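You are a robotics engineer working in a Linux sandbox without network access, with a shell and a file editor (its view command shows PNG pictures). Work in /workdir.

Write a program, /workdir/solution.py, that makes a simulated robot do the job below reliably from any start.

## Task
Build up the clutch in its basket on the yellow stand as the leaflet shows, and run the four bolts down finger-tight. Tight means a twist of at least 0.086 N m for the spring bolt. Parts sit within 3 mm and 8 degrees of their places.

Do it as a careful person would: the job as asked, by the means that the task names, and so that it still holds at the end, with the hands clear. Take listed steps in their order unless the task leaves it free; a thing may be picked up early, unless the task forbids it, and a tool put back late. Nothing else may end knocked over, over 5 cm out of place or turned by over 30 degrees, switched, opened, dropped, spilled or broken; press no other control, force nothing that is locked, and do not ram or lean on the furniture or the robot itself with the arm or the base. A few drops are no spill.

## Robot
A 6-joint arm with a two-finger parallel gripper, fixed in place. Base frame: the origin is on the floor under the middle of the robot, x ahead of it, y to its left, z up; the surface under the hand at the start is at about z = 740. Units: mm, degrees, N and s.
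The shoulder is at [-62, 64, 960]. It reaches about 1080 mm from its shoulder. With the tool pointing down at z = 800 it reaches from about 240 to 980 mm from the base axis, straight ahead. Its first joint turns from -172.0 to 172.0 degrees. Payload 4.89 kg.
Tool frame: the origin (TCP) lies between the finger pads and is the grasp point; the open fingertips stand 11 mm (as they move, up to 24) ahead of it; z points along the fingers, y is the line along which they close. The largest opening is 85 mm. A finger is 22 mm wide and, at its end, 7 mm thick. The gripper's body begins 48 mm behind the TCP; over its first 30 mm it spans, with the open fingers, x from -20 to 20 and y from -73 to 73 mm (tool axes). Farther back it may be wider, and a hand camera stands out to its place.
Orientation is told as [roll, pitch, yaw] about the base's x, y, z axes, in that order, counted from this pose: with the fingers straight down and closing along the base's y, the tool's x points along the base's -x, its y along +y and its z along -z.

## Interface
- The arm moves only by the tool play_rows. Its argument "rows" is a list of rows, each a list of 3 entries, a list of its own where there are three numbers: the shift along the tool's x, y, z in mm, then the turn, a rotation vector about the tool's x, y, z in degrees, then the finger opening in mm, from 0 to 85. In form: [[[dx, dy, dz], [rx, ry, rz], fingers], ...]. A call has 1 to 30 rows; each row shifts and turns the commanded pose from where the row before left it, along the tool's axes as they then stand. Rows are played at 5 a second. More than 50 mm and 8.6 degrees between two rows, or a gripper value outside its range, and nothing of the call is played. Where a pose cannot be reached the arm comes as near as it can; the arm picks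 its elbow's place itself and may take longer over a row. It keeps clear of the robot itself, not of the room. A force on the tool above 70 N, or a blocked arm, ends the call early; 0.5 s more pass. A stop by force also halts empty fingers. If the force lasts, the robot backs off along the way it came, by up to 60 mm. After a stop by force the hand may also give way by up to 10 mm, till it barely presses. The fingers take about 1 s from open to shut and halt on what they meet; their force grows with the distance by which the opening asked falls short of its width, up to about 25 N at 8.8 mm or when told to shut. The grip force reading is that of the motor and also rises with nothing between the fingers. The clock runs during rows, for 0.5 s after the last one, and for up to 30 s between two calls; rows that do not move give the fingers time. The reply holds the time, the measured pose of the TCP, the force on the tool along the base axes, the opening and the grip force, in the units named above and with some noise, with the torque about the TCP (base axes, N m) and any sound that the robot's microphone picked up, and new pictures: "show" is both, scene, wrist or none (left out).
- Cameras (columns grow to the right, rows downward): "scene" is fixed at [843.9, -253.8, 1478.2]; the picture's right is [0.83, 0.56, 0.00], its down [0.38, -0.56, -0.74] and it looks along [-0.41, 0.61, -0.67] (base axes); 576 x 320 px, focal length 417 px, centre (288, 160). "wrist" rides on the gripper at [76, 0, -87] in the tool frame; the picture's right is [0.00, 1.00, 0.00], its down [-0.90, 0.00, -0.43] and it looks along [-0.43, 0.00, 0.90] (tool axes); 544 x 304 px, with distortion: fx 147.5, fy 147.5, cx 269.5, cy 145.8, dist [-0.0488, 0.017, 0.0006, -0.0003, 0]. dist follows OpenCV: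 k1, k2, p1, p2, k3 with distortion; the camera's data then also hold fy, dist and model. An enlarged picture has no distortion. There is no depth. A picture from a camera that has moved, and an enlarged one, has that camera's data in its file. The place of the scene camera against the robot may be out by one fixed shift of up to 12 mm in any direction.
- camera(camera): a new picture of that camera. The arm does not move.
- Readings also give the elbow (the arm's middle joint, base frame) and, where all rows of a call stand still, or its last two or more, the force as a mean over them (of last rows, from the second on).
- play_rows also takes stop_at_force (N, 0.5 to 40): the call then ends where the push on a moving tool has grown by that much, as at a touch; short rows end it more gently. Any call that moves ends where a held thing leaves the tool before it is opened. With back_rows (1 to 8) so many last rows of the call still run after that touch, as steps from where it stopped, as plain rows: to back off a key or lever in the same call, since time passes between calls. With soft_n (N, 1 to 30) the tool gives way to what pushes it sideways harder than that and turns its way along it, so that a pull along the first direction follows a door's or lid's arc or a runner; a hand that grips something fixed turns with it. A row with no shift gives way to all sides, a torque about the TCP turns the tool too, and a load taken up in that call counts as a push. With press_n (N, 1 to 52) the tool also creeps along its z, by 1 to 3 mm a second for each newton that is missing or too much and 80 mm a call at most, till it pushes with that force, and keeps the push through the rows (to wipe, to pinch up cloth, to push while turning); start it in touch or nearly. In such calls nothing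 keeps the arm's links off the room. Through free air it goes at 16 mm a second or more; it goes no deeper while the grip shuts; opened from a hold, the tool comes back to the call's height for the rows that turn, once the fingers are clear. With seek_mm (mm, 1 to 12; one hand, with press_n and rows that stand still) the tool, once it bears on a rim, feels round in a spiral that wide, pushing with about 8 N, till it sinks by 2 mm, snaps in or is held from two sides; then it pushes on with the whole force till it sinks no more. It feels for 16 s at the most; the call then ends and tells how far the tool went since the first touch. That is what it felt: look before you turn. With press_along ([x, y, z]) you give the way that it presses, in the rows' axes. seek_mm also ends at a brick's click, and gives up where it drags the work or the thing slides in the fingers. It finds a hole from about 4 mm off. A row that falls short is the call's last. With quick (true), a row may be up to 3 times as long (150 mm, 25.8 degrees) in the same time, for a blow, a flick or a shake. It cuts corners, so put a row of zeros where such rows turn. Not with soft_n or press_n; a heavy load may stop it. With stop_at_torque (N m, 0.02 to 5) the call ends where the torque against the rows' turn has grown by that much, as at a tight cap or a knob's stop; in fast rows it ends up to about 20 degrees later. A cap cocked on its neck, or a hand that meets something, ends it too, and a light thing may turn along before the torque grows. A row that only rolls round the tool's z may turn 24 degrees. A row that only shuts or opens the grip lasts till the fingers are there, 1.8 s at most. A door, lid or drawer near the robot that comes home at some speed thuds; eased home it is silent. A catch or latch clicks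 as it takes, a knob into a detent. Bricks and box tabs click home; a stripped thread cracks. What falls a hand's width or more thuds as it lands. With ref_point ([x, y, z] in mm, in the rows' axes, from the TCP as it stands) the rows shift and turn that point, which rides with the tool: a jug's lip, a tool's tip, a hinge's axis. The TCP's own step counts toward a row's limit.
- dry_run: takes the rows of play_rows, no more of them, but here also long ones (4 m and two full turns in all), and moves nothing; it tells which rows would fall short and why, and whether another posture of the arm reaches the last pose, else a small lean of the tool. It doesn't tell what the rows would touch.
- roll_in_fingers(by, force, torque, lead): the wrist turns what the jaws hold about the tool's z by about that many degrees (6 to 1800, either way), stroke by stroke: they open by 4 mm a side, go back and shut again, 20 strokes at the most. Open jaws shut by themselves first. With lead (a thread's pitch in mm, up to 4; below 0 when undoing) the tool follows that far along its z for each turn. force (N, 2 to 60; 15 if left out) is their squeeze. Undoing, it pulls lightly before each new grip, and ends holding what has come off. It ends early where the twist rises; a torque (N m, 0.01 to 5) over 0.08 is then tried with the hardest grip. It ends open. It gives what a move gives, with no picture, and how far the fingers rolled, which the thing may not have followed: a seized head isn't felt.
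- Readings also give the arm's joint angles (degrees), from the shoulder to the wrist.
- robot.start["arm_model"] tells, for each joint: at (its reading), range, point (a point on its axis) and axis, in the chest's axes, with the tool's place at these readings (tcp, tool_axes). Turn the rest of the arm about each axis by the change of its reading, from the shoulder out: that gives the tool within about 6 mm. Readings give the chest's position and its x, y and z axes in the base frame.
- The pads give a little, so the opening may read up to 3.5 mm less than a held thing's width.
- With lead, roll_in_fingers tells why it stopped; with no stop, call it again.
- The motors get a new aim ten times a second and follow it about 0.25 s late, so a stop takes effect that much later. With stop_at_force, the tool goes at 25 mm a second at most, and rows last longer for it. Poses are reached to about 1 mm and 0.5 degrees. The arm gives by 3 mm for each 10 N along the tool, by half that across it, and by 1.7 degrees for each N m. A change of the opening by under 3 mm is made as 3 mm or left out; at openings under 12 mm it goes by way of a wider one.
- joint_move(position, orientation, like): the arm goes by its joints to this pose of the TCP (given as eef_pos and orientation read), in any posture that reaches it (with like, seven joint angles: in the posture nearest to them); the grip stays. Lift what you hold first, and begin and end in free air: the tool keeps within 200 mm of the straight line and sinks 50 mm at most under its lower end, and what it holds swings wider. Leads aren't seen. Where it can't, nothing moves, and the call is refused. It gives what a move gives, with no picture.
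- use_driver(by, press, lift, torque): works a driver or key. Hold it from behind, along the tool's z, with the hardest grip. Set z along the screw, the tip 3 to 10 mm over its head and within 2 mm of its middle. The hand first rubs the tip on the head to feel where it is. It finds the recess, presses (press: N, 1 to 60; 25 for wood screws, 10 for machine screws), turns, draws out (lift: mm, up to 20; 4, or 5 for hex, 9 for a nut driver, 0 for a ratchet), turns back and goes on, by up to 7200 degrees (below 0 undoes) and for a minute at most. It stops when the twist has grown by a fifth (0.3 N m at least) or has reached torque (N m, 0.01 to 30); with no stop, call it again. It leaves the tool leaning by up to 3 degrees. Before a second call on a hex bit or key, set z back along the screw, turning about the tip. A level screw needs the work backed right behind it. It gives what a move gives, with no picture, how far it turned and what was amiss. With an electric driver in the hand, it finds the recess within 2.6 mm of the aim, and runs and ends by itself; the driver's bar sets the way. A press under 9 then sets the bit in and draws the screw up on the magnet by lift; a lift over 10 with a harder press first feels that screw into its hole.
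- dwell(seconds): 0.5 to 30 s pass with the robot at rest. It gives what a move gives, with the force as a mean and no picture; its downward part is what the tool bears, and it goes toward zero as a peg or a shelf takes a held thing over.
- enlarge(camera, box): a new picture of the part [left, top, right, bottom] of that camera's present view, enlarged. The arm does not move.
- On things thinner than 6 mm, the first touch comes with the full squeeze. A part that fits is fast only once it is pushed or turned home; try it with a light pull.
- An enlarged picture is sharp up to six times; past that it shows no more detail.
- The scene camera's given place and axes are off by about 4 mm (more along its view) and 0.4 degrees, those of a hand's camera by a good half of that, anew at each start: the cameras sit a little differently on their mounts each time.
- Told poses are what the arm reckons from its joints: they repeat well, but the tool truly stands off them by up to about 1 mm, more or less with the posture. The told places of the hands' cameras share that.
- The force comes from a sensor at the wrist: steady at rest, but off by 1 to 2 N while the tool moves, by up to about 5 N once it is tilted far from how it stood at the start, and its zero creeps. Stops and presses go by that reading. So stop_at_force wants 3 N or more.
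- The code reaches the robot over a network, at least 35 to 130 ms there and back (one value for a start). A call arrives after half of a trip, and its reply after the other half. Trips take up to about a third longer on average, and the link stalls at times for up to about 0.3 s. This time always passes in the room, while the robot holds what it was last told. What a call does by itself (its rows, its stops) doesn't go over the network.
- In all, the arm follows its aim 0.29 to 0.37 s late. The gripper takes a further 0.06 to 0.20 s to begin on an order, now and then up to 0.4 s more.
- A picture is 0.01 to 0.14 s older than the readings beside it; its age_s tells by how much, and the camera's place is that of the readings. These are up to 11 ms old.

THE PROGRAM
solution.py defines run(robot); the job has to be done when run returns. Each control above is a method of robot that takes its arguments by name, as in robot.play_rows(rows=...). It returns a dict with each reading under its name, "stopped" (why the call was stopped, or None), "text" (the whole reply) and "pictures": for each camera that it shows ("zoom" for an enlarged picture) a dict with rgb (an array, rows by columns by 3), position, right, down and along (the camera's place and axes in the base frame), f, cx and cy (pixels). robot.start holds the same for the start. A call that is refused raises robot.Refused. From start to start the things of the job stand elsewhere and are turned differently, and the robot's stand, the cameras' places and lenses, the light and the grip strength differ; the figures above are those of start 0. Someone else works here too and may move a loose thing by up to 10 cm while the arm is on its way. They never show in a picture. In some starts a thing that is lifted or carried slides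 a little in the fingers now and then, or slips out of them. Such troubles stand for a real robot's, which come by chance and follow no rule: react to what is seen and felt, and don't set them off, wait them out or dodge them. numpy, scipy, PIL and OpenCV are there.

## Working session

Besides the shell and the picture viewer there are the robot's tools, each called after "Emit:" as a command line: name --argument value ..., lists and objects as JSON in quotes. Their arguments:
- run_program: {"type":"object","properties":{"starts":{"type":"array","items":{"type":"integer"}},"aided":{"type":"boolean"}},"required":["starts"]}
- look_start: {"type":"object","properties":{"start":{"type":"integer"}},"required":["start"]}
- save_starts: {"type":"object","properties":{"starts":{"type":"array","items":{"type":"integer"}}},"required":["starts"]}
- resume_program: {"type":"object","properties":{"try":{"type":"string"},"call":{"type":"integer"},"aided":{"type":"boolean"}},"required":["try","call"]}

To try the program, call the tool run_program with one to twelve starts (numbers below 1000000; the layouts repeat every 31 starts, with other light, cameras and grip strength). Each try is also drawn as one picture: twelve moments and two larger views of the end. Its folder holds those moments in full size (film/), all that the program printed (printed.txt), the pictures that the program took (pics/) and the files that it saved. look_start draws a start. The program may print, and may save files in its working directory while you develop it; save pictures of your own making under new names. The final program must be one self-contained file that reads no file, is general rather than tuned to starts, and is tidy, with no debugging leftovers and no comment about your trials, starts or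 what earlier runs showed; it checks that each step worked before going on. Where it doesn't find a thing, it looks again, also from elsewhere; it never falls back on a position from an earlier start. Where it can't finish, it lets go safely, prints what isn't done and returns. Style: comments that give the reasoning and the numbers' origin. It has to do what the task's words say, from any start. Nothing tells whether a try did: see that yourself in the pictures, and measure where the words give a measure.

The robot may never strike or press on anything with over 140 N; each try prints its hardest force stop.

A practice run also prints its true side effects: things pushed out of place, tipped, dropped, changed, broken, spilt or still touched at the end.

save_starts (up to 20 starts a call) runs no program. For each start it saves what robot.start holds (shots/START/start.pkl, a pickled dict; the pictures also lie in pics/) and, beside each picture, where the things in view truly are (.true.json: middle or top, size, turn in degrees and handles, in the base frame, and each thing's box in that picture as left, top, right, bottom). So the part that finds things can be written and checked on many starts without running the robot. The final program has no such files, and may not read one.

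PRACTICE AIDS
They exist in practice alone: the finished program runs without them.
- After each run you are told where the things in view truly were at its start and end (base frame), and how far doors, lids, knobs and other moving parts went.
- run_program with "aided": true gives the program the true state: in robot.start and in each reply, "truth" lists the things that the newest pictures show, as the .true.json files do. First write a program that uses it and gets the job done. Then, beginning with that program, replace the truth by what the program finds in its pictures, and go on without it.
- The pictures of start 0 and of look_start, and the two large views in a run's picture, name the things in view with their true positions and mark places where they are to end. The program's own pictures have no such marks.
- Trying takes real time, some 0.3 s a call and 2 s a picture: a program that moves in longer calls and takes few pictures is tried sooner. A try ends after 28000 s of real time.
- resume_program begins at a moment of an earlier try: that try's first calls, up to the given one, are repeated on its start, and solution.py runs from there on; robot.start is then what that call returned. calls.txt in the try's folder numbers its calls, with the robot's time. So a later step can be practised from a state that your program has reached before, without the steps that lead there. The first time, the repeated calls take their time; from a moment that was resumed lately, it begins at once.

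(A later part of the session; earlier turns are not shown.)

```bash
cd /workdir; cat src/a_core.py
```

```text
"""Builds up the clutch on the yellow stand in the leaflet's order: thrust washer, hub, three friction
plates with two steel plates between them, pressure plate, four springs, four bolts, lifter pin.

Everything is found with the hand camera, whose mount is first calibrated on the stand. Each part is
spotted in a survey of the bench, placed by fitting its edges in three close views, and gripped where
a box model of the hand has room. Over the clutch one picture shows both the held part and its seat;
the part is then lowered by feel, and looked at on its seat before the next one is fetched. A step that
goes wrong raises Trouble, and is begun again from a fresh look.

Units are mm, degrees and N. Poses are 4 x 4 matrices in the base frame unless said otherwise.
"""
from functools import cached_property, partial
from itertools import product

import cv2
import numpy as np
from scipy.optimize import least_squares
from scipy.spatial import ConvexHull, cKDTree
from scipy.spatial.transform import Rotation

X, Y, Z = np.eye(3)


# ---------------------------------------------------------------- poses

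def unit(v):
    return v / (np.linalg.norm(v, axis=-1, keepdims=True) + 1e-12)


def spin(vector):
    """The rotation matrix of a rotation vector in degrees."""
    return Rotation.from_rotvec(vector, degrees=True).as_matrix()


def spin_of(R):
    return Rotation.from_matrix(R).as_rotvec(degrees=True)


def pose(p=(0, 0, 0), R=np.eye(3)):
    T = np.eye(4)
    T[:3, :3], T[:3, 3] = R, p
    return T


def inverse(T):
    return pose(-T[:3, :3].T @ T[:3, 3], T[:3, :3].T)


def carry(T, points):
    return np.asarray(points, float) @ T[:3, :3].T + T[:3, 3]


def shifted(T, by):
    return pose(T[:3, 3] + by, T[:3, :3])


def level(p, yaw=0.0):
    return pose(p, spin(yaw * Z))


def heading(yaw):
    return np.array([np.cos(np.radians(yaw)), np.sin(np.radians(yaw)), 0.0])


def bearing(v):
    return float(np.degrees(np.arctan2(v[1], v[0])))


def wrap(angle, period=360.0):
    return (angle + period / 2) % period - period / 2


def angle_between(a, b):
    return float(np.degrees(np.arctan2(np.linalg.norm(np.cross(a, b)), np.dot(a, b))))


def swing(a, b):
    """The shortest rotation that takes direction a to direction b."""
    axis = np.cross(a, b)
    return spin(unit(axis if np.linalg.norm(axis) > 1e-9 else X) * angle_between(a, b))


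def tilt_of(T):
    return angle_between(T[:3, 2], Z)


def yaw_of(T):
    return bearing(swing(T[:3, 2], Z) @ T[:3, 0])


def apart(a, b):
    """Distance on the level."""
    return float(np.hypot(a[0] - b[0], a[1] - b[1]))


DOWN = np.diag([-1.0, 1.0, -1.0])      # the tool's axes at orientation [0, 0, 0]


def pointing(yaw, lean=0.0):
    """Tool axes with the camera looking along yaw; lean swings the fingertips that way."""
    return spin(yaw * Z) @ DOWN @ spin(-lean * Y)


# ---------------------------------------------------------------- the arm

# Lengths between the joints, read off arm_model.
UPPER_ARM, FOREARM, WRIST_ASIDE, WRIST_LENGTH, TOOL_LENGTH = 425.0, 392.0, 133.5, 100.0, 242.0


def tip_reach(opening):
    """How far the fingertips stand ahead of the TCP. They ride on 57 mm links, which
    gives the stated 11 mm when open and 24 mm when shut."""
    return 24.3 - 57.15 + np.sqrt(57.15 ** 2 - (opening / 2 - 5.2) ** 2)


class Trouble(Exception):
    """A step did not work out; whoever catches it looks again and retries."""


class Arm:
    """T is the tool's measured pose, aim the commanded one, from which rows count. Both are
    taken midway between the pads, which stand at pads in the told tool frame."""

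    def __init__(self, robot):
        self.robot, self.pads = robot, np.eye(4)
        self.shoulder = np.add(robot.start["chest position"], robot.start["arm_model"]["point"][0])
        self.read(robot.start)
        self.aim, self.opening = self.T, min(85.0, self.width)

    def read(self, reply):
        R = Rotation.from_euler("xyz", reply["orientation"], degrees=True).as_matrix() @ DOWN
        self.T, self.width = pose(reply["eef_pos"], R) @ self.pads, reply["gripper_width"]
        self.force = np.array(reply["wrist_force"], float)
        return reply

    @property
    def p(self):
        return self.T[:3, 3].copy()

    @property
    def empty(self):
        """Whether the fingers have come to the opening asked for."""
        return self.width < self.opening + 1.5

    def play(self, path, rest=1, **options):
        """Goes through the poses of path and rests for some rows. Returns why it stopped, or None."""
        path = list(path) + [path[-1] if path else self.aim] * rest
        for i in range(0, len(path), 30):
            poses = [self.aim] + path[i:i + 30]
            steps = [self.pads @ inverse(a) @ b @ inverse(self.pads) for a, b in zip(poses, poses[1:])]
            reply = self.read(self.robot.play_rows(
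                rows=[[s[:3, 3].tolist(), spin_of(s[:3, :3]).tolist(), float(self.opening)] for s in steps],
                **options))
            short = any(name.startswith("out of reach") for name in reply)
            self.aim = self.T if short or reply["stopped"] else poses[-1]
            if "left the tool" in (reply["stopped"] or ""):
                raise Trouble("the part slipped out of the fingers")
            if reply["stopped"]:
                return reply["stopped"]
            if short:
                raise Trouble("a pose was out of reach")
        return None

    def leg(self, a, b, step):
        """Poses from a (left out) to b, eased at both ends. The turn about the vertical
        goes the way round that the last joint's range of +-175 degrees allows."""
        def parts(T):
            lean = swing(-Z, T[:3, 2])
            azimuth = self.azimuth(T[:3, 3])
            yaw = azimuth + wrap(bearing(-(lean.T @ T[:3, 0])) - azimuth)
            return spin_of(lean), yaw
        (lean_a, yaw_a), (lean_b, yaw_b) = parts(a), parts(b)
        shift = b[:3, 3] - a[:3, 3]
        turn = np.hypot(np.linalg.norm(lean_b - lean_a), yaw_b - yaw_a)
        count = max(1, int(np.ceil(max(np.linalg.norm(shift) / step, turn / 7.6))))
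        weights = np.array([0.3, 0.7] + [1.0] * (count - 2) + [0.7, 0.3] if count > 1 else [1.0])
        return [pose(a[:3, 3] + t * shift,
                     spin(lean_a + t * (lean_b - lean_a)) @ pointing(yaw_a + t * (yaw_b - yaw_a)))
                for t in np.cumsum(weights) / weights.sum()]

    def azimuth(self, p):
        """The first joint's angle for a wrist over p."""
        v = np.asarray(p, float) - self.shoulder
        return bearing(v) - np.degrees(np.arcsin(min(1.0, WRIST_ASIDE / np.hypot(v[0], v[1]))))

    def wrist(self, T):
        """Points along the wrist's housings with the tool at T and, if the arm can't do that pose,
        the way toward one that it can do (else None)."""
        centre = T[:3, 3] - TOOL_LENGTH * T[:3, 2]
        azimuth = self.azimuth(centre)
        side = heading(azimuth + 90)
        knuckle = centre - WRIST_LENGTH * unit(np.cross(T[:3, 2], side))
        forearm = knuckle - WRIST_ASIDE * side
        span = np.linalg.norm(forearm - self.shoulder)
        cosine = np.clip((UPPER_ARM ** 2 + span ** 2 - FOREARM ** 2) / (2 * UPPER_ARM * span), -1, 1)
        forward = 90 - np.degrees(np.arccos(cosine) + np.arctan2(forearm[2] - self.shoulder[2],
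                                                                 (forearm - self.shoulder) @ heading(azimuth)))
        points = np.array([centre, (centre + knuckle) / 2, knuckle, (knuckle + forearm) / 2, forearm])
        outward = unit((T[:3, 3] - self.shoulder) * [1, 1, 0])
        # The robot keeps off its own body. By dry_run that stops the first joint at 123 degrees, leaves
        # a span of 168 mm at least, and lets the upper arm lean back by 16 degrees, less past 68.
        if azimuth > 119:
            return points, np.cross(outward, Z)
        if (span < 172 or forward < -14.5 + 0.34 * max(0.0, azimuth - 68)
                or min(apart(centre, self.shoulder), apart(T[:3, 3], self.shoulder)) < 238):
            return points, outward
        return points, -outward if span > UPPER_ARM + FOREARM - 6 else None

    def reaches(self, T):
        return self.wrist(T)[1] is None

    def within_reach(self, T):
        """T, moved on the level as far as the arm needs."""
        for _ in range(200):
            way = self.wrist(T)[1]
            if way is None:
                break
            T = shifted(T, 3 * way)
        return T

    def move(self, *goals, step=35.0):
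        """Moves through free air, skirting what the arm can't reach, and comes to rest."""
        path = []
        for start, goal in zip((self.aim,) + goals, goals):
            for T in map(self.within_reach, self.leg(start, goal, step)):
                last = path[-1] if path else self.aim
                count = int(np.linalg.norm(T[:3, 3] - last[:3, 3]) / 45) + 1
                path += [shifted(T, (last - T)[:3, 3] * i / count) for i in reversed(range(count))]
        why = self.play(path, rest=2)
        if why:
            raise Trouble("a move was cut short: " + why)

    def rise(self, by, step=7.0):
        self.move(shifted(self.aim, by * Z), step=step)

    def move_exactly(self, goal):
        """The joints' play leaves about 0.4 mm, at times 1 mm. They ignore very small steps,
        so a correction goes by way of a point 3 mm higher."""
        self.move(goal, step=8)
        for _ in range(2):
            if apart(goal[:3, 3], self.p) > 0.45:
                aim = shifted(self.aim, (goal[:3, 3] - self.p) * [0.7, 0.7, 0])
                self.play([shifted(aim, 3 * Z), aim])

    def feel(self, by, gently=0.0, force=4.0):
        """Moves by that vector unless it touches something; tells whether it did. It goes at 17 mm/s,
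        but at 5 mm/s over the last millimetres that are to be done gently, where a touch is expected."""
        length = np.linalg.norm(by)
        left = np.r_[np.arange(length, gently, -3.4), np.arange(min(gently, length), 0, -1.0), 0][1:]
        return bool(self.play([shifted(self.aim, unit(by) * (length - d)) for d in left], stop_at_force=force))

    def seek(self, width):
        """Presses down lightly and feels round in a spiral that wide, till what is held sinks in."""
        self.play([], rest=2, press_n=8, seek_mm=width, press_along=(-self.T[2, :3]).tolist())
        self.aim = self.T

    def fingers(self, opening):
        self.opening = float(np.clip(opening, 0, 85))
        self.play([])
        return self.width


# ---------------------------------------------------------------- cameras

CAMERA_AT = np.array([76.0, 0.0, -87.0])      # the hand camera in the tool frame
CAMERA_AXES = np.array([[0, 1, 0], [-0.9029, 0, -0.4299], [-0.4299, 0, 0.9029]])


def camera_pose(picture):
    u, _, vt = np.linalg.svd(np.array([picture["right"], picture["down"], picture["along"]]).T)
    return pose(picture["position"], u @ vt)


def ramp(x, low, high):
    return np.clip((x - low) / (high - low), 0, 1)


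def materials(rgb, white):
    """How much each pixel looks like each material, from 0 to 1.

    Shade leaves a = log(G/R) and b = log(B/G) alone. Against the basket's grey floor
    (a, b) is about: wood (-0.16, -0.27), table (0.22, 0.14), pressure plate (0.33, 0.39),
    friction lining (-0.39, -0.29), stand (-0.17, -0.8), bolts (-0.25, -1.1), springs (-1.2, 0).
    The ramps lie halfway between these.
    """
    logs = np.log((rgb + 3) / white)
    a, b = logs[..., 1] - logs[..., 0], logs[..., 2] - logs[..., 1]
    red = ramp(-a, 0.55, 0.85)
    glare = 0.3 * ramp(rgb[..., 1], 205, 250)      # clipping turns a highlight on brass pale
    sheen = 0.7 * np.clip(a + 0.1, 0, 0.2)         # brass that mirrors the table turns olive
    gold = ramp(glare + sheen - b, 0.5, 0.72) * (1 - red)
    grey = ramp(np.hypot(a - 0.01, 0.6 * (b - 0.06)), 0.16, 0.1)
    light = rgb.mean(2) / np.percentile(rgb.mean(2), 75)
    return {"red": red, "gold": gold, "grey": grey,
            "dark": np.maximum(grey * ramp(light, 1.05, 0.8), ramp(light, 0.48, 0.36) * (1 - gold) * (1 - red)),
            "wood": ramp(-a, 0.02, 0.08) * ramp(-b, 0.08, 0.18) * (1 - gold) * (1 - red),
            "lining": ramp(-a, 0.24, 0.32) * (1 - red) * (1 - gold),
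            "blue": ramp(b, 0.22, 0.3) * ramp(a, 0.12, 0.22)}


class View:
    """An undistorted picture. mount = [shift, turn] in the camera's own axes mends its told pose."""

    def __init__(self, picture, mount=np.zeros(6), white=np.ones(3), hand=None, opening=85.0):
        self.rgb = picture["rgb"]
        self.smooth = cv2.GaussianBlur(self.rgb.astype(np.float32), (0, 0), 0.8)
        self.hue = materials(self.smooth, white.astype(np.float32))
        self.f, self.centre = picture["f"], np.array([picture["cx"], picture["cy"]])
        self.told = camera_pose(picture)
        self.hand, self.opening = hand, opening
        self.mend(mount)

    def mend(self, mount):
        self.eye = carry(self.told, mount[:3])
        self.axes = spin(mount[3:]) @ self.told[:3, :3].T

    def scale(self, point):
        """Pixels to the millimetre at that point."""
        return self.f / ((np.asarray(point, float) - self.eye) @ self.axes[2])

    def project(self, points):
        q = (np.asarray(points, float) - self.eye) @ self.axes.T
        return q[..., :2] / np.maximum(q[..., 2:], 1.0) * self.f + self.centre

    def ray(self, pixels):
        q = (np.asarray(pixels, float) - self.centre) / self.f
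        return unit(np.concatenate([q, np.ones(q.shape[:-1] + (1,))], -1) @ self.axes)

    def at_height(self, pixels, z):
        d = self.ray(pixels)
        return self.eye + d * (z - self.eye[2]) / d[..., 2:]

    def sees(self, points, margin=3):
        """Which points lie in the picture and not behind a finger or the gripper's body."""
        uv = self.project(points)
        height, width = self.rgb.shape[:2]
        seen = ((uv >= margin) & (uv < [width - 1 - margin, height - 1 - margin])).all(-1)
        if self.hand is not None:
            back = inverse(self.hand)
            eye = carry(back, self.eye)
            ray = carry(back, points) - eye
            ray[np.abs(ray) < 1e-9] = 1e-9
            for low, high in hand_boxes(self.opening):
                a, b = (low - 0.3 - eye) / ray, (high + 0.3 - eye) / ray
                enter, leave = np.minimum(a, b).max(-1), np.maximum(a, b).min(-1)
                seen &= ~((enter < leave) & (enter > 0) & (enter < 1))
        return seen

    def cover(self, points):
        """1 for the pixels within the points' outline, else 0."""
        hull = cv2.convexHull(np.int32(np.clip(self.project(points), -9999, 9999).round()))
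        return cv2.fillConvexPoly(np.zeros(self.rgb.shape[:2], np.float32), hull, 1.0)

    @cached_property
    def clear(self):
        """1 for the pixels that look past the hand, else 0."""
        clear = np.pad(np.ones(np.subtract(self.rgb.shape[:2], 6), np.float32), 3)
        for low, high in () if self.hand is None else hand_boxes(self.opening):
            clear *= 1 - self.cover(carry(self.hand, corners_of(low - 0.3, high + 0.3)))
        return clear

    def sample(self, image, pixels):
        pixels = np.asarray(pixels, np.float32)
        return cv2.remap(image, pixels[..., 0], pixels[..., 1], cv2.INTER_LINEAR,
                         borderMode=cv2.BORDER_REPLICATE)


def hand_boxes(opening):
    """Pads, finger backs, links and body as boxes (low, high) in the tool frame."""
    gap, tip = opening / 2, tip_reach(opening)
    boxes = [([-38, -38, -100], [38, 38, -48])]
    for side in (1, -1):
        for half, inner, outer, rear, front in ((11, gap, gap + 7, tip - 38, tip),
                                                (8, gap + 7, gap + 12, tip - 38, tip - 10),
                                                (8, gap + 7, gap + 18, tip - 38, tip - 16),
                                                (20, min(gap, 10), gap + 22, -60, tip - 38),
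                                                (14, gap + 22, max(gap + 31, 62), -70, tip - 50)):
            y = sorted((side * inner, side * outer))
            boxes.append(([-half, y[0], rear], [half, y[1], front]))
    return np.array(boxes, float)


def corners_of(low, high):
    return np.where([[i & 1, i & 2, i & 4] for i in range(8)], high, low)


class Eyes:
    def __init__(self, arm):
        self.arm = arm
        self.mount, self.white = np.zeros(6), np.ones(3)
        self.told = arm.robot.start["pictures"]["wrist"]
        # The arm may still creep after a move's reply, so a picture's own camera pose says
        # best where the hand was. The start, where all is at rest, ties the two together.
        self.hand_from_camera = inverse(camera_pose(self.told)) @ arm.T

    def look(self, point, radius):
        """An enlarged hand-camera picture that holds a ball of that radius about point."""
        told = self.told
        height, width = told["rgb"].shape[:2]
        q = CAMERA_AXES @ (carry(inverse(self.arm.T), point) - CAMERA_AT) - self.mount[:3]
        middle = q[:2] / q[2] * told["f"] + [told["cx"], told["cy"]]
        half = radius * told["f"] * np.linalg.norm(q) / q[2] ** 2
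        half = float(np.clip(half, height / 12, height / 2))      # six times is the most that is sharp
        middle = np.clip(middle, half, [width - half, height - half])
        reply = self.arm.robot.enlarge(camera="wrist", box=[*(middle - half).tolist(), *(middle + half).tolist()])
        picture = reply["pictures"]["zoom"]
        self.arm.T = camera_pose(picture) @ self.hand_from_camera @ self.arm.pads
        return View(picture, self.mount, self.white, self.arm.T, self.arm.width)

    def find_pads(self, view):
        """The pads stand up to 1.5 mm to one side of the told TCP; a view of the fingertips shows how far."""
        hand, view.hand = view.hand, None
        gap, tip, edges = view.opening / 2, tip_reach(view.opening), []
        for side in (-1, 1):      # a fingertip's flank that faces the camera, within its chamfers
            inner, outer = ([9.2, side * (gap + y), tip] for y in (1.95, 7.1))
            edges += [line(inner, outer, 5), line(inner - 9 * Z, inner, 8), line(outer - 9 * Z, outer, 8)]
        T, share = best([fit([view], np.vstack(edges), hand @ pose(y * Y), [1, 1, 0.01, 0.01, 0.01, 0.01],
                             (1.2, 0.8, 0.5), about=tip * Z, close=0.15) for y in (-1, 0, 1)])
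        if share > 0.4:
            step = pose((inverse(hand) @ T)[1, 3] * Y)
            self.arm.pads, self.arm.T, self.arm.aim = (T @ step for T in (self.arm.pads, self.arm.T, self.arm.aim))


# ---------------------------------------------------------------- fitting edge models
# A model is an array of rows [point, tangent], in the part's own frame.

def arc(radius, z, count=48, centre=(0, 0), span=(0, 360)):
    a = np.radians(span[0] + (np.arange(count) + 0.5) / count * (span[1] - span[0]))
    return np.c_[centre[0] + radius * np.cos(a), centre[1] + radius * np.sin(a), np.full(count, z),
                 -np.sin(a), np.cos(a), np.zeros(count)]


def line(a, b, count=4):
    a, b = np.array(a, float), np.array(b, float)
    t = (np.arange(count)[:, None] + 0.5) / count
    return np.c_[a + (b - a) * t, np.tile(unit(b - a), (count, 1))]


def placed(T, edges):
    return np.c_[carry(T, edges[:, :3]), edges[:, 3:] @ T[:3, :3].T]


def repeated(times, *edges, first=0.0):
    return np.vstack([placed(level((0, 0, 0), first + 360 * i / times), np.vstack(edges)) for i in range(times)])


def find_edges(view, edges, reach, mask=None):
    """The likeliest edge within reach (pixels) of each edge point: its pixel, its normal and
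    whether there is one. An edge is any step in colour or, given a mask, the way out of that."""
    uv = view.project(edges[:, :3])
    along = unit(view.project(edges[:, :3] + 0.01 * edges[:, 3:]) - uv)
    normal = np.c_[along[:, 1], -along[:, 0]]
    offsets = np.arange(-np.ceil(reach) - 1, np.ceil(reach) + 1.01, 0.5)
    track = uv[:, None] + offsets[:, None] * normal[:, None]
    values = sum(view.sample(view.smooth if mask is None else mask, track + side * along[:, None])
                 for side in (-1.5, 0, 1.5)) / 3
    step = values[:, :-2] - values[:, 2:]
    step = np.linalg.norm(step, axis=2) if mask is None else np.maximum(30 * step, 0)
    offsets, inner = offsets[1:-1], step[:, 1:-1]
    peak = (inner >= step[:, :-2]) & (inner > step[:, 2:]) & (inner > 3.0)      # 3 levels: above the grain
    merit = np.where(peak, np.sqrt(inner) * np.exp(-0.5 * (offsets[1:-1] / (0.6 * reach)) ** 2), 0)
    i, k = np.arange(len(uv)), merit.argmax(1) + 1
    bend = step[i, k - 1] - 2 * step[i, k] + step[i, k + 1] - 1e-9
    found = offsets[k] + np.clip(0.25 * (step[i, k - 1] - step[i, k + 1]) / bend, -0.5, 0.5)
    return uv + found[:, None] * normal, normal, merit.max(1) > 0


def fit(views, model, T, spread, reaches=(3.0, 1.5, 0.8, 0.5), masks=None, about=(0, 0, 0), close=0.35):
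    """Refines pose T so that the model (an array, or a function of view and pose) lies on the edges.

    spread: how far T is trusted, [mm along x, y, z, degrees about x, y, z] at the model's point about.
    reaches: how far edges are sought in each round, in mm.
    Returns the pose and the share of the visible edge points that have an edge within close (mm).
    """
    first, weight, share = T, 1 / np.array(spread, float), 0.0
    for reach in reaches:
        matches, visible = [], 0
        for view, mask in zip(views, masks or [None] * len(views)):
            edges = model(view, T) if callable(model) else model
            edges = edges[view.sees(carry(T, edges[:, :3]))]
            if len(edges) < 4:
                continue
            scale = view.scale(carry(T, about))
            pixels = max(2.0, reach * scale)
            target, normal, found = find_edges(view, placed(T, edges), pixels, mask)
            matches.append((view, edges[found, :3], target[found], normal[found], max(0.5, pixels / 5), scale))
            visible += len(edges)
        if not matches:
            return T, 0.0
        for _ in range(6):
            middle = carry(T, about)
            H = np.diag(weight ** 2)
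            g = -H @ np.r_[middle - carry(first, about), spin_of(T[:3, :3] @ first[:3, :3].T)]
            share = 0.0
            for view, points, target, normal, noise, scale in matches:
                world = carry(T, points)
                q = (world - view.eye) @ view.axes.T
                miss = ((target - q[:, :2] / q[:, 2:] * view.f - view.centre) * normal).sum(1)
                slope = (np.c_[normal, -(normal * q[:, :2]).sum(1) / q[:, 2]] * view.f / q[:, 2:]) @ view.axes
                J = np.c_[slope, np.radians(np.cross(world - middle, slope))]
                # Cauchy weights; neighbouring points err alike, so each counts as a tenth.
                w = 0.1 / (noise ** 2 + miss ** 2)
                H, g = H + (J.T * w) @ J, g + (J.T * w) @ miss
                share += (np.abs(miss) < max(1.0, close * scale)).sum() / visible
            step = np.linalg.solve(H, g)
            T = pose(middle + step[:3], spin(step[3:])) @ shifted(T, -middle)
    return T, share


def best(fits):
    return max(fits, key=lambda fit: fit[1])


def distinct(fits, count):
    """The best poses of [(pose, merit)], leaving out those within 2 mm and 2 degrees of a better one."""
    chosen = []
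    for T, _ in sorted(fits, key=lambda fit: -fit[1]):
        if len(chosen) < count and all(np.linalg.norm((T - other)[:3, 3]) > 2
                                       or np.linalg.norm(spin_of(T[:3, :3] @ other[:3, :3].T)) > 2 for other in chosen):
            chosen.append(T)
    return chosen


# ---------------------------------------------------------------- pictures seen from straight above

class Plan:
    """A square grid, onto which pictures are laid. It is level unless given another axis."""

    def __init__(self, centre, half, cell, axis=Z):
        ticks = np.arange(-half, half + cell / 2, cell)
        self.cell, self.xy = cell, np.dstack(np.meshgrid(ticks, ticks)) + centre[:2]
        self.tipped = pose(centre, swing(Z, axis)) @ pose(-centre)
        self.blind = np.zeros(self.xy.shape[:2], bool)      # cells to be taken as unseen

    def points(self, z):
        return carry(self.tipped, np.dstack([self.xy, np.full(self.xy.shape[:2], z)]))

    def offsets(self, radius):
        """The x and y of a kernel's cells."""
        ticks = np.arange(-int(radius / self.cell), int(radius / self.cell) + 1) * self.cell
        return np.meshgrid(ticks, ticks)

    def warp(self, view, z, image, border=cv2.BORDER_REPLICATE):
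        """An image of that view, laid on the grid at height z."""
        lens = np.array([[view.f, 0, view.centre[0]], [0, view.f, view.centre[1]], [0, 0, 1]])
        corner = carry(self.tipped, [*self.xy[0, 0], z])
        H = lens @ view.axes @ np.c_[self.cell * self.tipped[:3, :2], corner - view.eye]
        laid = cv2.warpPerspective(image, H, self.xy.shape[:2], None, cv2.INTER_LINEAR | cv2.WARP_INVERSE_MAP, border)
        cells = np.arange(len(laid))
        laid[np.add.outer(H[2, 1] * cells, H[2, 0] * cells) + H[2, 2] < 1] = 0      # behind the camera
        return laid

    def lay(self, views, z, layer):
        """layer(view) at height z, each cell from the nearest view, and which cells were seen."""
        laid, seen = zip(*[(self.warp(view, z, layer(view)), self.warp(view, z, view.clear, cv2.BORDER_CONSTANT) > 0.99)
                           for view in views])
        if len(views) > 1:
            nearest = np.argmin([np.where(s, np.linalg.norm(self.points(z) - view.eye, axis=2), np.inf)
                                 for view, s in zip(views, seen)], axis=0)
            laid = [np.choose(nearest, laid)]
        return laid[0], np.float32(np.any(seen, axis=0) & ~self.blind)

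    def mean(self, image, seen, kernel, least=0.7):
        """The kernel's weighted mean about every cell; it fades where under least of it was seen."""
        kernel = (kernel / np.abs(kernel).sum()).astype(np.float32)
        total, share = (cv2.filter2D(a.astype(np.float32), -1, k, borderType=cv2.BORDER_CONSTANT)
                        for a, k in ((image * seen, kernel), (seen, np.abs(kernel))))
        return total / np.maximum(share, least)

    def band(self, inner, outer):
        r = np.hypot(*self.offsets(outer))
        return (r >= inner) & (r <= outer)

    def circles(self, rgb, seen, radii):
        """About every cell, how well the picture's edges run along circles of these radii (up to 1)."""
        logs = np.log(rgb + 10)
        gx, gy = (cv2.Sobel(logs, cv2.CV_32F, *order, scale=1 / 8) for order in ((1, 0), (0, 1)))
        cos, sin, size = (cv2.GaussianBlur(t.sum(2), (0, 0), 0.8)
                          for t in (gx ** 2 - gy ** 2, 2 * gx * gy, gx ** 2 + gy ** 2))
        size += 0.03 ** 2                                   # the wood's grain stays under 3 % a cell
        x, y = self.offsets(max(radii) + 2 * self.cell)
        ring = sum(np.exp(-((np.hypot(x, y) - r) / self.cell) ** 2) for r in radii)
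        twice = 2 * np.arctan2(y, x)
        return np.pi / 4 * (self.mean(cos / size, seen, ring * np.cos(twice))
                            + self.mean(sin / size, seen, ring * np.sin(twice)))

    def peaks(self, score, least, spacing):
        """[(score, xy)] of the local maxima, best first."""
        side = 2 * int(spacing / self.cell) + 1
        cells = np.argwhere((score >= least) & (score >= cv2.dilate(score, np.ones((side, side)))))
        return sorted(((float(score[i, j]), self.xy[i, j]) for i, j in cells), key=lambda peak: -peak[0])
```

```bash
cd /workdir; cat src/b_parts.py
```

```text
# ---------------------------------------------------------------- the parts
# All sizes were measured in enlarged pictures. A part's frame has its origin in the middle
# of its underside and z along its axis; the stand's and the boards' origins lie on the table.

TABLE = 740.0
BOARD_HALF, BOARD_TOP = 150.0, 9.0
STAND_TOP, GEAR_TOP, FLOOR, SHAFT_TOP, RIM = 12.0, 22.0, 26.0, 46.0, 52.0      # heights over the table
POST_CIRCLE, POST_TOP, DRUM_TOP = 26.0, 47.0, 21.0                             # the hub's measures

PLAY = 2.5       # how far off its seat a seated part may seem to be; one that has caught stands 6 mm high or more

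POSTS = [POST_CIRCLE * heading(yaw) for yaw in range(45, 360, 90)]

BOARD_EDGES = repeated(4, line([BOARD_HALF, -145, BOARD_TOP], [BOARD_HALF, 145, BOARD_TOP], 40))
STAND_EDGES = repeated(4, line([74.6, -70, STAND_TOP], [74.6, 70, STAND_TOP], 20))
SHAFT_EDGES = repeated(4, line([5.45, -4, SHAFT_TOP], [5.45, 4, SHAFT_TOP], 8))
POST_EDGES = repeated(4, *[arc(r, POST_TOP, 16, (POST_CIRCLE, 0)) for r in (3.15, 4.5)], first=45)
BOSS_EDGES = np.vstack([arc(10.2, 22, 24), arc(5.4, 22, 16)])


def shell(profile, centre=(0, 0), spacing=2.0):
    """Points on the surface that a profile [(radius, z), ...] sweeps about the vertical."""
    stations = [line([r0, 0, z0], [r1, 0, z1], int(np.hypot(r1 - r0, z1 - z0) / spacing))[:, [0, 2]]
                for (r0, z0), (r1, z1) in zip(profile, profile[1:])]
    return np.vstack([arc(r, z, int(2 * np.pi * r / spacing) + 1, centre)[:, :3]
                      for r, z in np.vstack([profile] + stations)])


def sheet(corner, a, b, spacing=2.0):
    """Points on the parallelogram that the vectors a and b span from corner."""
    s, t = np.meshgrid(*[np.linspace(0, 1, int(np.linalg.norm(v) / spacing) + 2) for v in (a, b)])
    return corner + np.outer(s, a) + np.outer(t, b)


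class Grip:
    """A way to hold a part. H is the part's pose in the tool frame, width its width between
    the pads and opening the one to come down with. Only a hold for_seat serves to fit the part."""

    def __init__(self, kind, part, tool, width, opening, merit=0.0, for_seat=True, rough=False):
        self.kind, self.part, self.tool, self.H = kind, part, tool, inverse(tool) @ part
        self.width, self.opening, self.merit, self.for_seat, self.rough = width, opening, merit, for_seat, rough
        self.beyond = 0.0      # how much deeper the fingers may go, to find the top that the part lies on
        self.shut = 0.0        # the opening asked for to hold it


def pinches(kind, T):
    """Holds on whatever of a small part sticks out, good enough to carry it to a better place as it lies.
    The pads have to cover a widest place, with its two sides facing each other, or it would squirt out."""
    grips, middle = [], carry(T, kind.middle)
    for yaw, lean in product(range(0, 360, 15), (0, -30, 30, -45, 42, -58)):
        R = pointing(yaw, lean)
        body = (carry(T, kind.body) - middle) @ R
        for aside, depth in product((0, -5, 5, -9, 9, -13, 13, -17, 17), (5, 3, 1.5, -2, -5, -7.5)):
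            within = np.minimum(11 - np.abs(body[:, 0] - aside), depth - body[:, 2])
            held = body[within > 1.2]
            width = np.ptp(held[:, 1]) if len(held) else 0
            if width > 5 and np.ptp(body[within > -0.8, 1]) < width + 0.6:
                left, right = (held[side > side.max() - 0.3].mean(0) for side in (-held[:, 1], held[:, 1]))
                skew = np.hypot(*(right - left)[[0, 2]]) / width
                if skew < 0.5:
                    tool = pose(middle + R @ [aside, (left[1] + right[1]) / 2, depth - tip_reach(width)], R)
                    merit = 0.3 * depth - 0.2 * abs(aside) - 3 * skew - 0.01 * abs(lean)
                    grips.append(Grip(kind, T, tool, width, width + 6, merit, for_seat=False, rough=True))
    return grips


class Disc:
    """A large round part. It is spotted by its circles and colours and placed by its edges."""
    window = 85.0            # how much of the surroundings a close look shows
    period = 45.0            # it looks the same after a turn by this
    least, count = 0.4, 1    # the lowest score worth a close look (a clear view gives about 1); how many there are
    steepest = 57            # leaning on the basket
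    sure = 0.55              # the share of its edges that tells it (0.7 and up) from clutter (up to 0.5)
    rests, rolls, leans = (), (0,), [by * Y for by in (0, 6, -6, 12, -12)]
    sink = 0.0               # how much deeper the fingertips go for each degree of lean along the pads

    @property
    def middle(self):
        return self.face * Z

    def rate(self, plan, view, z, zones=None):
        """zones: (colour, inner and outer radius, its share that counts nothing, and fully)."""
        rgb, seen = plan.lay([view], z, lambda v: v.smooth)
        score = np.maximum(plan.circles(rgb, seen, self.circles), 0)
        for hue, inner, outer, low, high in self.zones[:zones]:
            score *= ramp(plan.mean(plan.warp(view, z, view.hue[hue]), seen, plan.band(inner, outer)), low, high)
        return score

    def refit(self, views, T, spread, reaches=(3.0, 1.5, 0.8, 0.5)):
        return fit(views, self.edges, T, spread, reaches)

    def snap(self, views, T, spread):
        return self.refit(views, T, spread, (2.0, 1.0, 0.5))

    def rough_grips(self, T):
        return []

    def from_above(self, T, tips, yaw, width, merit=0.0):
        """Holds along the part's axis, with the shut fingertips about the part's point tips.
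        At the limits of the arm's reach the hand has to lean a little."""
        return [Grip(self, T, T @ pose(tips - self.sink * abs(lean[1]) * Z, pointing(yaw) @ spin(lean))
                     @ pose(-tip_reach(width) * Z), width, width + 10, merit - 0.6 * np.linalg.norm(lean))
                for lean in self.leans]

    def thin_grips(self, T, point, yaw, width):
        """On its rails or pedestal the fingertips reach well below a thin part. If it has come
        to lie on a bare top, they go down till they touch that, and squeeze lightly: the full
        squeeze makes it jump out from between the very tips."""
        grips = self.from_above(T, point + 0.6 * Z, yaw, width, -4.0)
        for grip in grips:
            grip.beyond, grip.shut = 2.5, width - 3.5
        return grips + [grip for depth in (2, 1) for grip in self.from_above(T, point - depth * Z, yaw, width, depth)]

    def locate(self, views, near, ground, within=28.0):
        """Pose and share. It is sought lying level first and, failing that, tilted."""
        found = self.search(views, near, within, [Z], self.radius / 40, np.arange(-16, 17, 4.0))
        if found[1] < 0.7:
            axes = [axis for axis in directions(8) if angle_between(axis, Z) < self.steepest]
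            found = best([found, self.search(views, near, within, axes, self.radius / 22, np.arange(-24, 25, 6.0))])
        return found

    def search(self, views, near, within, axes, cell, heights):
        """The views agree on its circles only in their true plane. The likeliest planes are
        fitted to the edges that run all round; then the turn is tried in small steps."""
        guesses = []
        for axis in axes:
            plan = Plan(near, self.radius + within, cell, axis)
            for z in heights + near[2]:
                score = sum(self.rate(plan, view, z, zones=1) for view in views)
                guesses += [(plan.tipped @ pose([*xy, z - self.face]), s) for s, xy in plan.peaks(score, 0.1, 10)[:1]]
        fits = [fit(views, self.rims, T, [3, 3, 4, 5, 5, 0.01], (4, 2, 1)) for T in distinct(guesses, 14)]
        tries = [self.refit(views, T @ level((0, 0, 0), yaw), [1, 1, 1, 1, 1, 4], (2, 1))
                 for T in distinct(fits, 3) for yaw in np.arange(0, self.period, 3.0)]
        return best([(pose(near), 0.0)] + [self.refit(views, T, [3, 3, 4, 5, 5, 4], (1.5, 0.8, 0.5))
                                           for T in distinct(tries, 4)])


class Washer(Disc):
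    name, radius, height, face = "thrust washer", 19.0, 2.0, 2.0
    window, period, steepest = 45.0, 1.0, 81
    circles, zones = (11.3, 18.95), [("wood", 13, 17, 0.9, 0.5), ("red", 0, 17, 0.2, 0.05)]
    rims = edges = np.vstack([arc(18.95, 2), arc(11.3, 2, 36)])
    body = shell([(11.3, 2), (19, 2), (19, 0)], spacing=1.2)

    def grips(self, T):
        """Across its rim. Between the basket's wall and the shaft that takes a narrow opening, off the middle."""
        grips = []
        for yaw in range(0, 360, 15):
            grips += self.thin_grips(T @ level((0, 0, 0), yaw), 0 * Z, 90, 38.0)
            for aside in (-7, 7):
                for grip in self.thin_grips(T @ level((0, 0, 0), yaw), aside * Y, 90, 38.0):
                    grip.opening, grip.merit = 43.0, grip.merit - 9
                    grips.append(grip)
        return grips

    def rough_grips(self, T):
        return pinches(self, T) if tilt_of(T) > 25 else []


class Hub(Disc):
    name, radius, height, face = "hub", 52.0, POST_TOP, 4.0
    period, rolls = 90.0, (0, -2, 2, -4, 4)      # a fit can catch on the wrong ones of the posts' circles
    circles, zones = (52.0,), [("grey", 43, 50, 0.3, 0.7), ("grey", 0, 36, 0.4, 0.7)]
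    rims = np.vstack([arc(52, 4, 64), arc(34.9, DRUM_TOP, 48)])
    edges = np.vstack([rims, POST_EDGES])
    body = np.vstack([shell([(0, 4), (52, 4)], spacing=4), shell([(35, DRUM_TOP), (42, DRUM_TOP)], spacing=3)]
                     + [shell([(5.5, 22), (5.5, POST_TOP), (3, POST_TOP)], post[:2]) for post in POSTS])

    def grips(self, T):
        """Across two opposite posts, 16 mm down from their tops."""
        return [grip for yaw in range(45, 360, 90) for grip in self.from_above(T, (POST_TOP - 16) * Z, yaw, 63.0)]


class Ring(Disc):
    # Each degree adds 4 mm of reach. Past 18, a finger's low corner meets the board before its high one holds.
    leans, sink = [x * X + y * Y for x in (0, 5, -5) for y in (0, 6, -6, 12, -12, 18, -18)], 0.1
    rolls = (0, -2.5, 2.5)
    sure = 0.67      # the basket's rim and the hub's ribs together pass for 0.6 of a ring

    @property
    def rims(self):
        return np.vstack([arc(r, self.face, 64) for r in self.circles])

    def refit(self, views, T, spread, reaches=(3.0, 1.5, 0.8, 0.5)):
        """In the basket the edges of the rings below show too, so the face has to be the right one:
        70 % of a friction plate's looks like lining, and none of a steel plate's."""
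        T, share = Disc.refit(self, views, T, spread, reaches)
        face = carry(T, arc(47.7, self.face, 96)[:, :3])
        lining = np.concatenate([view.sample(view.hue["lining"], view.project(face)[None])[0, view.sees(face)]
                                 for view in views])
        return T, share * ramp(abs(lining.sum() / max(1, len(lining)) - self.lining), 0.45, 0.25)

    def grips(self, T):
        """A ring is wider than the hand opens, so its wall is pinched, at a tab or a notch.
        The inner pad, 22 mm wide, bears on the bore with its two edges."""
        inner = np.sqrt(self.circles[0] ** 2 - 11 ** 2)
        return [grip for yaw in range(0, 360, 45) for side in (-90, 90) for grip in self.thin_grips(
            T, (inner + self.radius) / 2 * heading(yaw + side), yaw, self.radius - inner)]


class FrictionPlate(Ring):
    name, radius, height, face = "friction plate", 59.3, 3.0, 3.0
    circles, count, lining = (42.7, 52.7), 3, 0.7
    edges = np.vstack([arc(42.7, 3, 64), repeated(
        8, arc(52.7, 3, 6, span=(9, 36)), line([59.3, -5, 3], [59.3, 5, 3]),
        *[line([54, y, 3], [58.5, y, 3], 3) for y in (-5.77, 5.77)])])
    body = shell([(42.7, 3), (52.7, 3)], spacing=3)

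    def rate(self, plan, view, z, zones=None):
        """By its lining, which covers 60 % of the ring: the grooves between the pads drown the circles."""
        layer, seen = plan.lay([view], z, lambda v: v.hue["lining"])
        ring, inside, outside = (plan.mean(layer, seen, plan.band(*r)) for r in ((43, 52.5), (33, 42), (54, 63)))
        return (ring - inside - outside) / 0.6


class SteelPlate(Ring):
    name, radius, height, face = "steel plate", 52.3, 2.0, 2.0
    circles, zones = (39.65, 52.3), [("grey", 43, 51, 0.3, 0.7), ("grey", 0, 36, 0.7, 0.4)]
    count, lining = 2, 0.0
    edges = np.vstack([arc(52.3, 2, 64), repeated(
        8, arc(39.65, 2, 6, span=(9, 36)), line([42.7, -3, 2], [42.7, 3, 2]),
        *[line([40, y, 2], [42.2, y, 2], 3) for y in (-4.05, 4.05)])])
    body = shell([(39.7, 2), (52.3, 2)], spacing=3)


class PressurePlate(Disc):
    name, radius, height, face = "pressure plate", 52.0, 22.0, 8.0
    period = 90.0
    circles, zones = (52.0,), [("blue", 0, 50, 0.2, 0.6)]
    rims = np.vstack([arc(52, 8, 64), BOSS_EDGES])
    edges = np.vstack([rims, repeated(4, arc(6.3, 8, 16, (POST_CIRCLE, 0)), first=45)])
    body = shell([(52, 8), (11, 8), (11, 22), (5, 22)], spacing=3)

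    def grips(self, T):
        """By the boss, with the fingers between the holes so that the posts pass them."""
        return [grip for yaw in range(0, 360, 90) for grip in self.from_above(T, 11 * Z, yaw, 22.0)]


class Turned:
    """A small turned part that may lie any way. It is spotted by its colour and placed by its
    outline. pieces: its convex lengths, each as (number of sides, [(radius, z), ...])."""
    window, period, least, sure = 45.0, 15.0, 0.3, 0.47
    gaps, rolls, creases = 0.0, (0,), np.empty((0, 6))

    def __init__(self):
        self.middle = self.height / 2 * Z
        self.corners = [np.vstack([arc(r, z, sides)[:, :3] for r, z in profile]) for sides, profile in self.pieces]
        self.planes = [ConvexHull(corners).equations for corners in self.corners]
        self.body = np.vstack([shell(profile, spacing=1.5) for _, profile in self.pieces])

    def rate(self, plan, view, z):
        """Its colour on the spot, less (by the weight alone) that colour round about."""
        layer, seen = plan.lay([view], z, lambda v: v.hue[self.hue])
        small = 1.0
        if self.hue == "gold":      # a patch far larger than four bolts is some other yellow thing
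            _, patches, stats, _ = cv2.connectedComponentsWithStats(np.uint8(layer * seen > 0.3))
            small = stats[patches, cv2.CC_STAT_AREA] * plan.cell ** 2 < 2000
        return (plan.mean(layer * small, seen, plan.band(0, 8))
                - self.alone * plan.mean(layer, seen, plan.band(17, 26), least=0.2))

    def mask(self, view, point):
        """The part's colour, with the gaps between a spring's coils closed."""
        side = 2 * int(self.gaps * view.scale(point) / 2) + 1
        return cv2.morphologyEx(view.hue[self.hue], cv2.MORPH_CLOSE,
                                cv2.getStructuringElement(cv2.MORPH_ELLIPSE, (side, side)))

    def hulls(self, view, T):
        """Each piece's outline, as points of the part and as pixels."""
        pixels = [view.project(carry(T, corners)).astype(np.float32) for corners in self.corners]
        orders = [cv2.convexHull(uv, returnPoints=False)[:, 0] for uv in pixels]
        return [(corners[order], uv[order]) for corners, uv, order in zip(self.corners, pixels, orders)]

    def crossed(self, view, T, edges, both_ways):
        """For which edge points the line of sight runs through the part: in front of the
        point, or with both_ways anywhere. Grazing it by under 0.2 mm doesn't count."""
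        rays, crossed = unit(carry(inverse(T), view.eye) - edges[:, :3]), False
        for planes in self.planes:
            slope = rays @ planes[:, :3].T + 1e-9
            at = -(edges[:, :3] @ planes[:, :3].T + planes[:, 3] + 0.2) / slope
            enter, leave = np.where(slope < 0, at, -1e9).max(1), np.where(slope > 0, at, 1e9).min(1)
            crossed = crossed | (enter < leave) & (both_ways | (leave > 0))
        return crossed

    def rims(self, view, T):
        return np.vstack([loop(points) for points, _ in self.hulls(view, T)])

    def outline(self, view, T):
        edges = self.rims(view, T)
        return edges[~self.crossed(view, T, edges, True)]

    def visible(self, view, T):
        edges = np.vstack([self.rims(view, T), self.creases])
        return edges[~self.crossed(view, T, edges, False)]

    def refit(self, views, T, spread, reaches=(3.0, 1.5, 0.8)):
        """First to the colour's outline, which nothing else imitates, then to the sharper edges."""
        masks = [self.mask(view, carry(T, self.middle)) for view in views]
        T, share = fit(views, self.outline, T, spread, reaches, masks, self.middle, close=0.7)
        if not len(self.creases):
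            return T, share
        T, sharp = fit(views, self.visible, T, spread, (1.2, 0.8, 0.5), about=self.middle)
        return T, (share + sharp) / 2

    def snap(self, views, T, spread):
        """From close by. The sharp edges alone are better where more of its colour lies behind it."""
        if not len(self.creases):
            return self.refit(views, T, spread, (2.0, 1.0, 0.6))
        return fit(views, self.visible, T, spread, (1.5, 0.8, 0.5), about=self.middle)

    def template(self, view, T, middle, scale):
        """Weights, on a millimetre grid, that reward colour inside the outline and none round it."""
        fine = np.zeros((147, 147), np.uint8)
        for _, uv in self.hulls(view, T):
            cv2.fillConvexPoly(fine, np.int32(16 * (3 * (uv - middle) / scale + 73)), 1, shift=4)
        inside = cv2.resize(np.float32(fine), (49, 49), interpolation=cv2.INTER_AREA)
        around = cv2.dilate(inside, np.ones((5, 5))) - inside
        return inside / (2 * self.radius * self.height) - 0.15 * around / around.sum()

    def locate(self, views, near, ground):
        """Pose and share. Each direction of the axis gives a template that is slid over the views;
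        the best few are fitted. Poses that float over the ground or sink into it are marked down."""
        steps = np.arange(-15, 15.1, 1.5)
        spots = near + np.stack(np.meshgrid(steps, steps, np.arange(-18, 18.1, 1.5)), -1).reshape(-1, 3)
        floors, crops = ground(spots), []
        for view in views:
            scale, middle = view.scale(near), view.project(near)
            grid = middle + scale * np.dstack(np.meshgrid(np.arange(-55, 56), np.arange(-55, 56)))
            crop = view.sample(cv2.GaussianBlur(self.mask(view, near), (0, 0), scale / 2), grid)
            crops.append((view, scale, middle, 2 * crop - 1))

        def merit(R, spots, floors):
            T, total = pose(near - R @ self.middle, R), 0.0
            for view, scale, middle, crop in crops:
                response = cv2.matchTemplate(crop, self.template(view, T, middle, scale), cv2.TM_CCORR)
                total = total + view.sample(response, (view.project(spots) - middle)[None] / scale + 31)[0]
            gap = spots[:, 2] + ((self.body - self.middle) @ R[2]).min() - floors
            gap[(floors > TABLE + RIM) & (gap > 1)] = 1      # on the pressure plate it may rest on other parts
            return (total / len(views) - 0.15 * ramp(np.abs(gap - 1), 2.5, 7)
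                    - 0.3 * ramp(np.hypot(*(spots - near)[:, :2].T), 10, 22))

        tries = []
        for axis in directions(15):
            R = swing(Z, axis)
            merits = merit(R, spots, floors)
            tries.append((merits.max(), pose(spots[merits.argmax()] - R @ self.middle, R)))
        chosen, fits = [], []
        for _, T in sorted(tries, key=lambda t: -t[0]):
            if len(chosen) < 5 and all(angle_between(T[:3, 2], other[:3, 2]) > 25 for other in chosen):
                chosen.append(T)
        for first in chosen:
            for roll in self.rolls:
                T, share = self.refit(views, first @ level((0, 0, 0), roll), [3, 3, 3, 12, 12, 12], (3, 2, 1.2, 0.8))
                spot = carry(T, [self.middle])
                fits.append((share + merit(T[:3, :3], spot, ground(spot))[0], T, share))
        return max(fits, key=lambda t: t[0])[1:]

    def grips(self, T):
        """Holds across the axis, with the fingers closing on the level and the hand leaning
        in the upright plane through the axis. The pads are slid about over each length that
        can be held; a hold counts by how much of that length they cover."""
        tilt, axis, grips = tilt_of(T), T[:3, 2], []
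        if tilt < 8:
            ways = [(yaw, lean) for yaw in range(0, 360, 15) for lean in (0, -15, 15, -30, 30, -45)]
            asides = (0, -4, 4, -8, 8)
        elif tilt > 172:
            ways, asides = [(yaw, lean) for yaw in range(0, 360, 45) for lean in (-50, -30, 0, 30)], (0, -4, 4)
        else:
            leans = [*range(-60, 41, 10), -min(tilt, 63), min(tilt, 40)]
            ways, asides = [(bearing(axis) + side, lean) for side in (0, 180) for lean in leans], range(-9, 10, 3)
        for rank, (low, high, width) in enumerate(self.holds):
            length = carry(T, np.outer(np.arange(low + 0.25, high, 0.5), Z))
            for yaw, lean in ways:
                R = pointing(yaw, lean)
                along = (length - length.mean(0)) @ R
                proud = (carry(T, self.body) - length.mean(0)) @ R
                proud = proud[np.abs(proud[:, 1]) > width / 2 + 1.2]          # such as the bolt's flange
                # The pads square the part up: its x comes to lie along their closing line.
                held = unit(axis - (axis @ R[:, 1]) * R[:, 1])
                squared = np.array([R[:, 1], np.cross(held, R[:, 1]), held]).T
                part = pose(length.mean(0) - (low + high) / 2 * held, squared)
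                askew = angle_between(-R[:, 2], held)
                for aside in asides:
                    for depth in self.depths:
                        covered = 0.5 * ((np.abs(along[:, 0] - aside) < 9.5) & (along[:, 2] < depth - 1.5)).sum()
                        fouls = (np.abs(proud[:, 0] - aside) < 11.8) & (proud[:, 2] < depth + 0.8)
                        if covered >= min(3.0, high - low) and not fouls.any():
                            tool = pose(length.mean(0) + R @ [aside, 0, depth - tip_reach(width)], R)
                            merit = (0.4 * min(covered, 7) - 0.06 * abs(aside) - 0.01 * (abs(lean) + askew)
                                     - 1.5 * rank)
                            grips.append(Grip(self, part, tool, width, 24.0, merit, rank == 0 and askew <= self.askew
                                              and abs(aside) <= self.aside and depth <= self.deepest))
        return grips

    def rough_grips(self, T):
        return pinches(self, T)


def loop(points):
    """The edges of a closed polygon, a point every 1.3 mm or so."""
    return np.vstack([line(a, b, int(round(np.linalg.norm(b - a) / 1.3)))
                      for a, b in zip(points, np.roll(points, -1, 0))])


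def directions(step):
    """Unit vectors all over the sphere, about step degrees apart."""
    return [np.sin(tilt) * heading(yaw) + np.cos(tilt) * Z for tilt in np.radians(np.arange(0, 181, step))
            for yaw in np.linspace(0, 360, max(1, int(360 / step * np.sin(tilt))), endpoint=False)]


# holds: (from, to, width) along the axis, the best first; only that one serves for fitting the
# part, and only with the hand at most askew degrees and aside millimetres off its axis.
# depths: how far the fingertips reach past a hold's middle; for fitting, up to deepest.
# rests: the tilts at which it stays when put down, from the most useful on.

class Spring(Turned):
    name, count, radius, height, hue, alone, gaps = "spring", 4, 8.8, 24.0, "red", 0.0, 3.5
    pieces = [(32, [(8.8, 0), (8.8, 24)])]
    holds, depths = [(14, 24, 17.6), (4, 20, 17.6)], (1, 3, 5, 7)
    askew, aside, deepest, rests = 8, 4, 7, (0, 90)

    def grips(self, T):
        """Either end may be the top."""
        ends = (T, T @ pose(self.height * Z, spin(180 * X)))
        return [grip for end in ends if tilt_of(end) < 135 for grip in Turned.grips(self, end)]


class Bolt(Turned):
    name, count, radius, height, hue, alone = "bolt", 4, 9.4, 25.6, "gold", 2.0
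    pieces = [(14, [(1.65, 0), (2.9, 1.65), (2.9, 13.9)]), (32, [(9.0, 13.9), (9.4, 15.1), (9.0, 16.4)]),
              (6, [(6.93, 16.4), (6.93, 25.6)])]
    creases, rolls = loop(arc(6.93, 25.6, 6)[:, :3]), (0, 20, 40)
    holds, depths = [(16.4, 25.6, 13.0), (13.9, 16.4, 18.8), (2, 13.5, 6.0)], (0, 1, 2, 3, 4.5, 6)
    askew, aside, deepest = 20, 4, 6
    # It lies on flange and tip at 63 degrees, but tips over onto its head if it lands hard,
    # so it is let go 2 degrees short of that, with the flange already down.
    rests = (65, 109)


class Pin(Turned):
    name, count, radius, height, hue, alone = "lifter pin", 1, 8.0, 22.0, "dark", 2.0
    pieces = [(16, [(2.8, 0), (4, 1.5), (4, 12)]), (32, [(8, 12), (8, 19.7), (6.8, 22)])]
    creases = arc(6.8, 22, 32)
    holds, depths = [(12, 21, 16.0), (2, 12, 8.0)], (0.5, 2, 3.5, 5)
    askew, aside, deepest, rests = 8, 0, 0.5, (0, 70)


WASHER, HUB, FRICTION, STEEL, PLATE = Washer(), Hub(), FrictionPlate(), SteelPlate(), PressurePlate()
SPRING, BOLT, PIN = Spring(), Bolt(), Pin()
KINDS = [WASHER, HUB, FRICTION, STEEL, PLATE, SPRING, BOLT, PIN]
```

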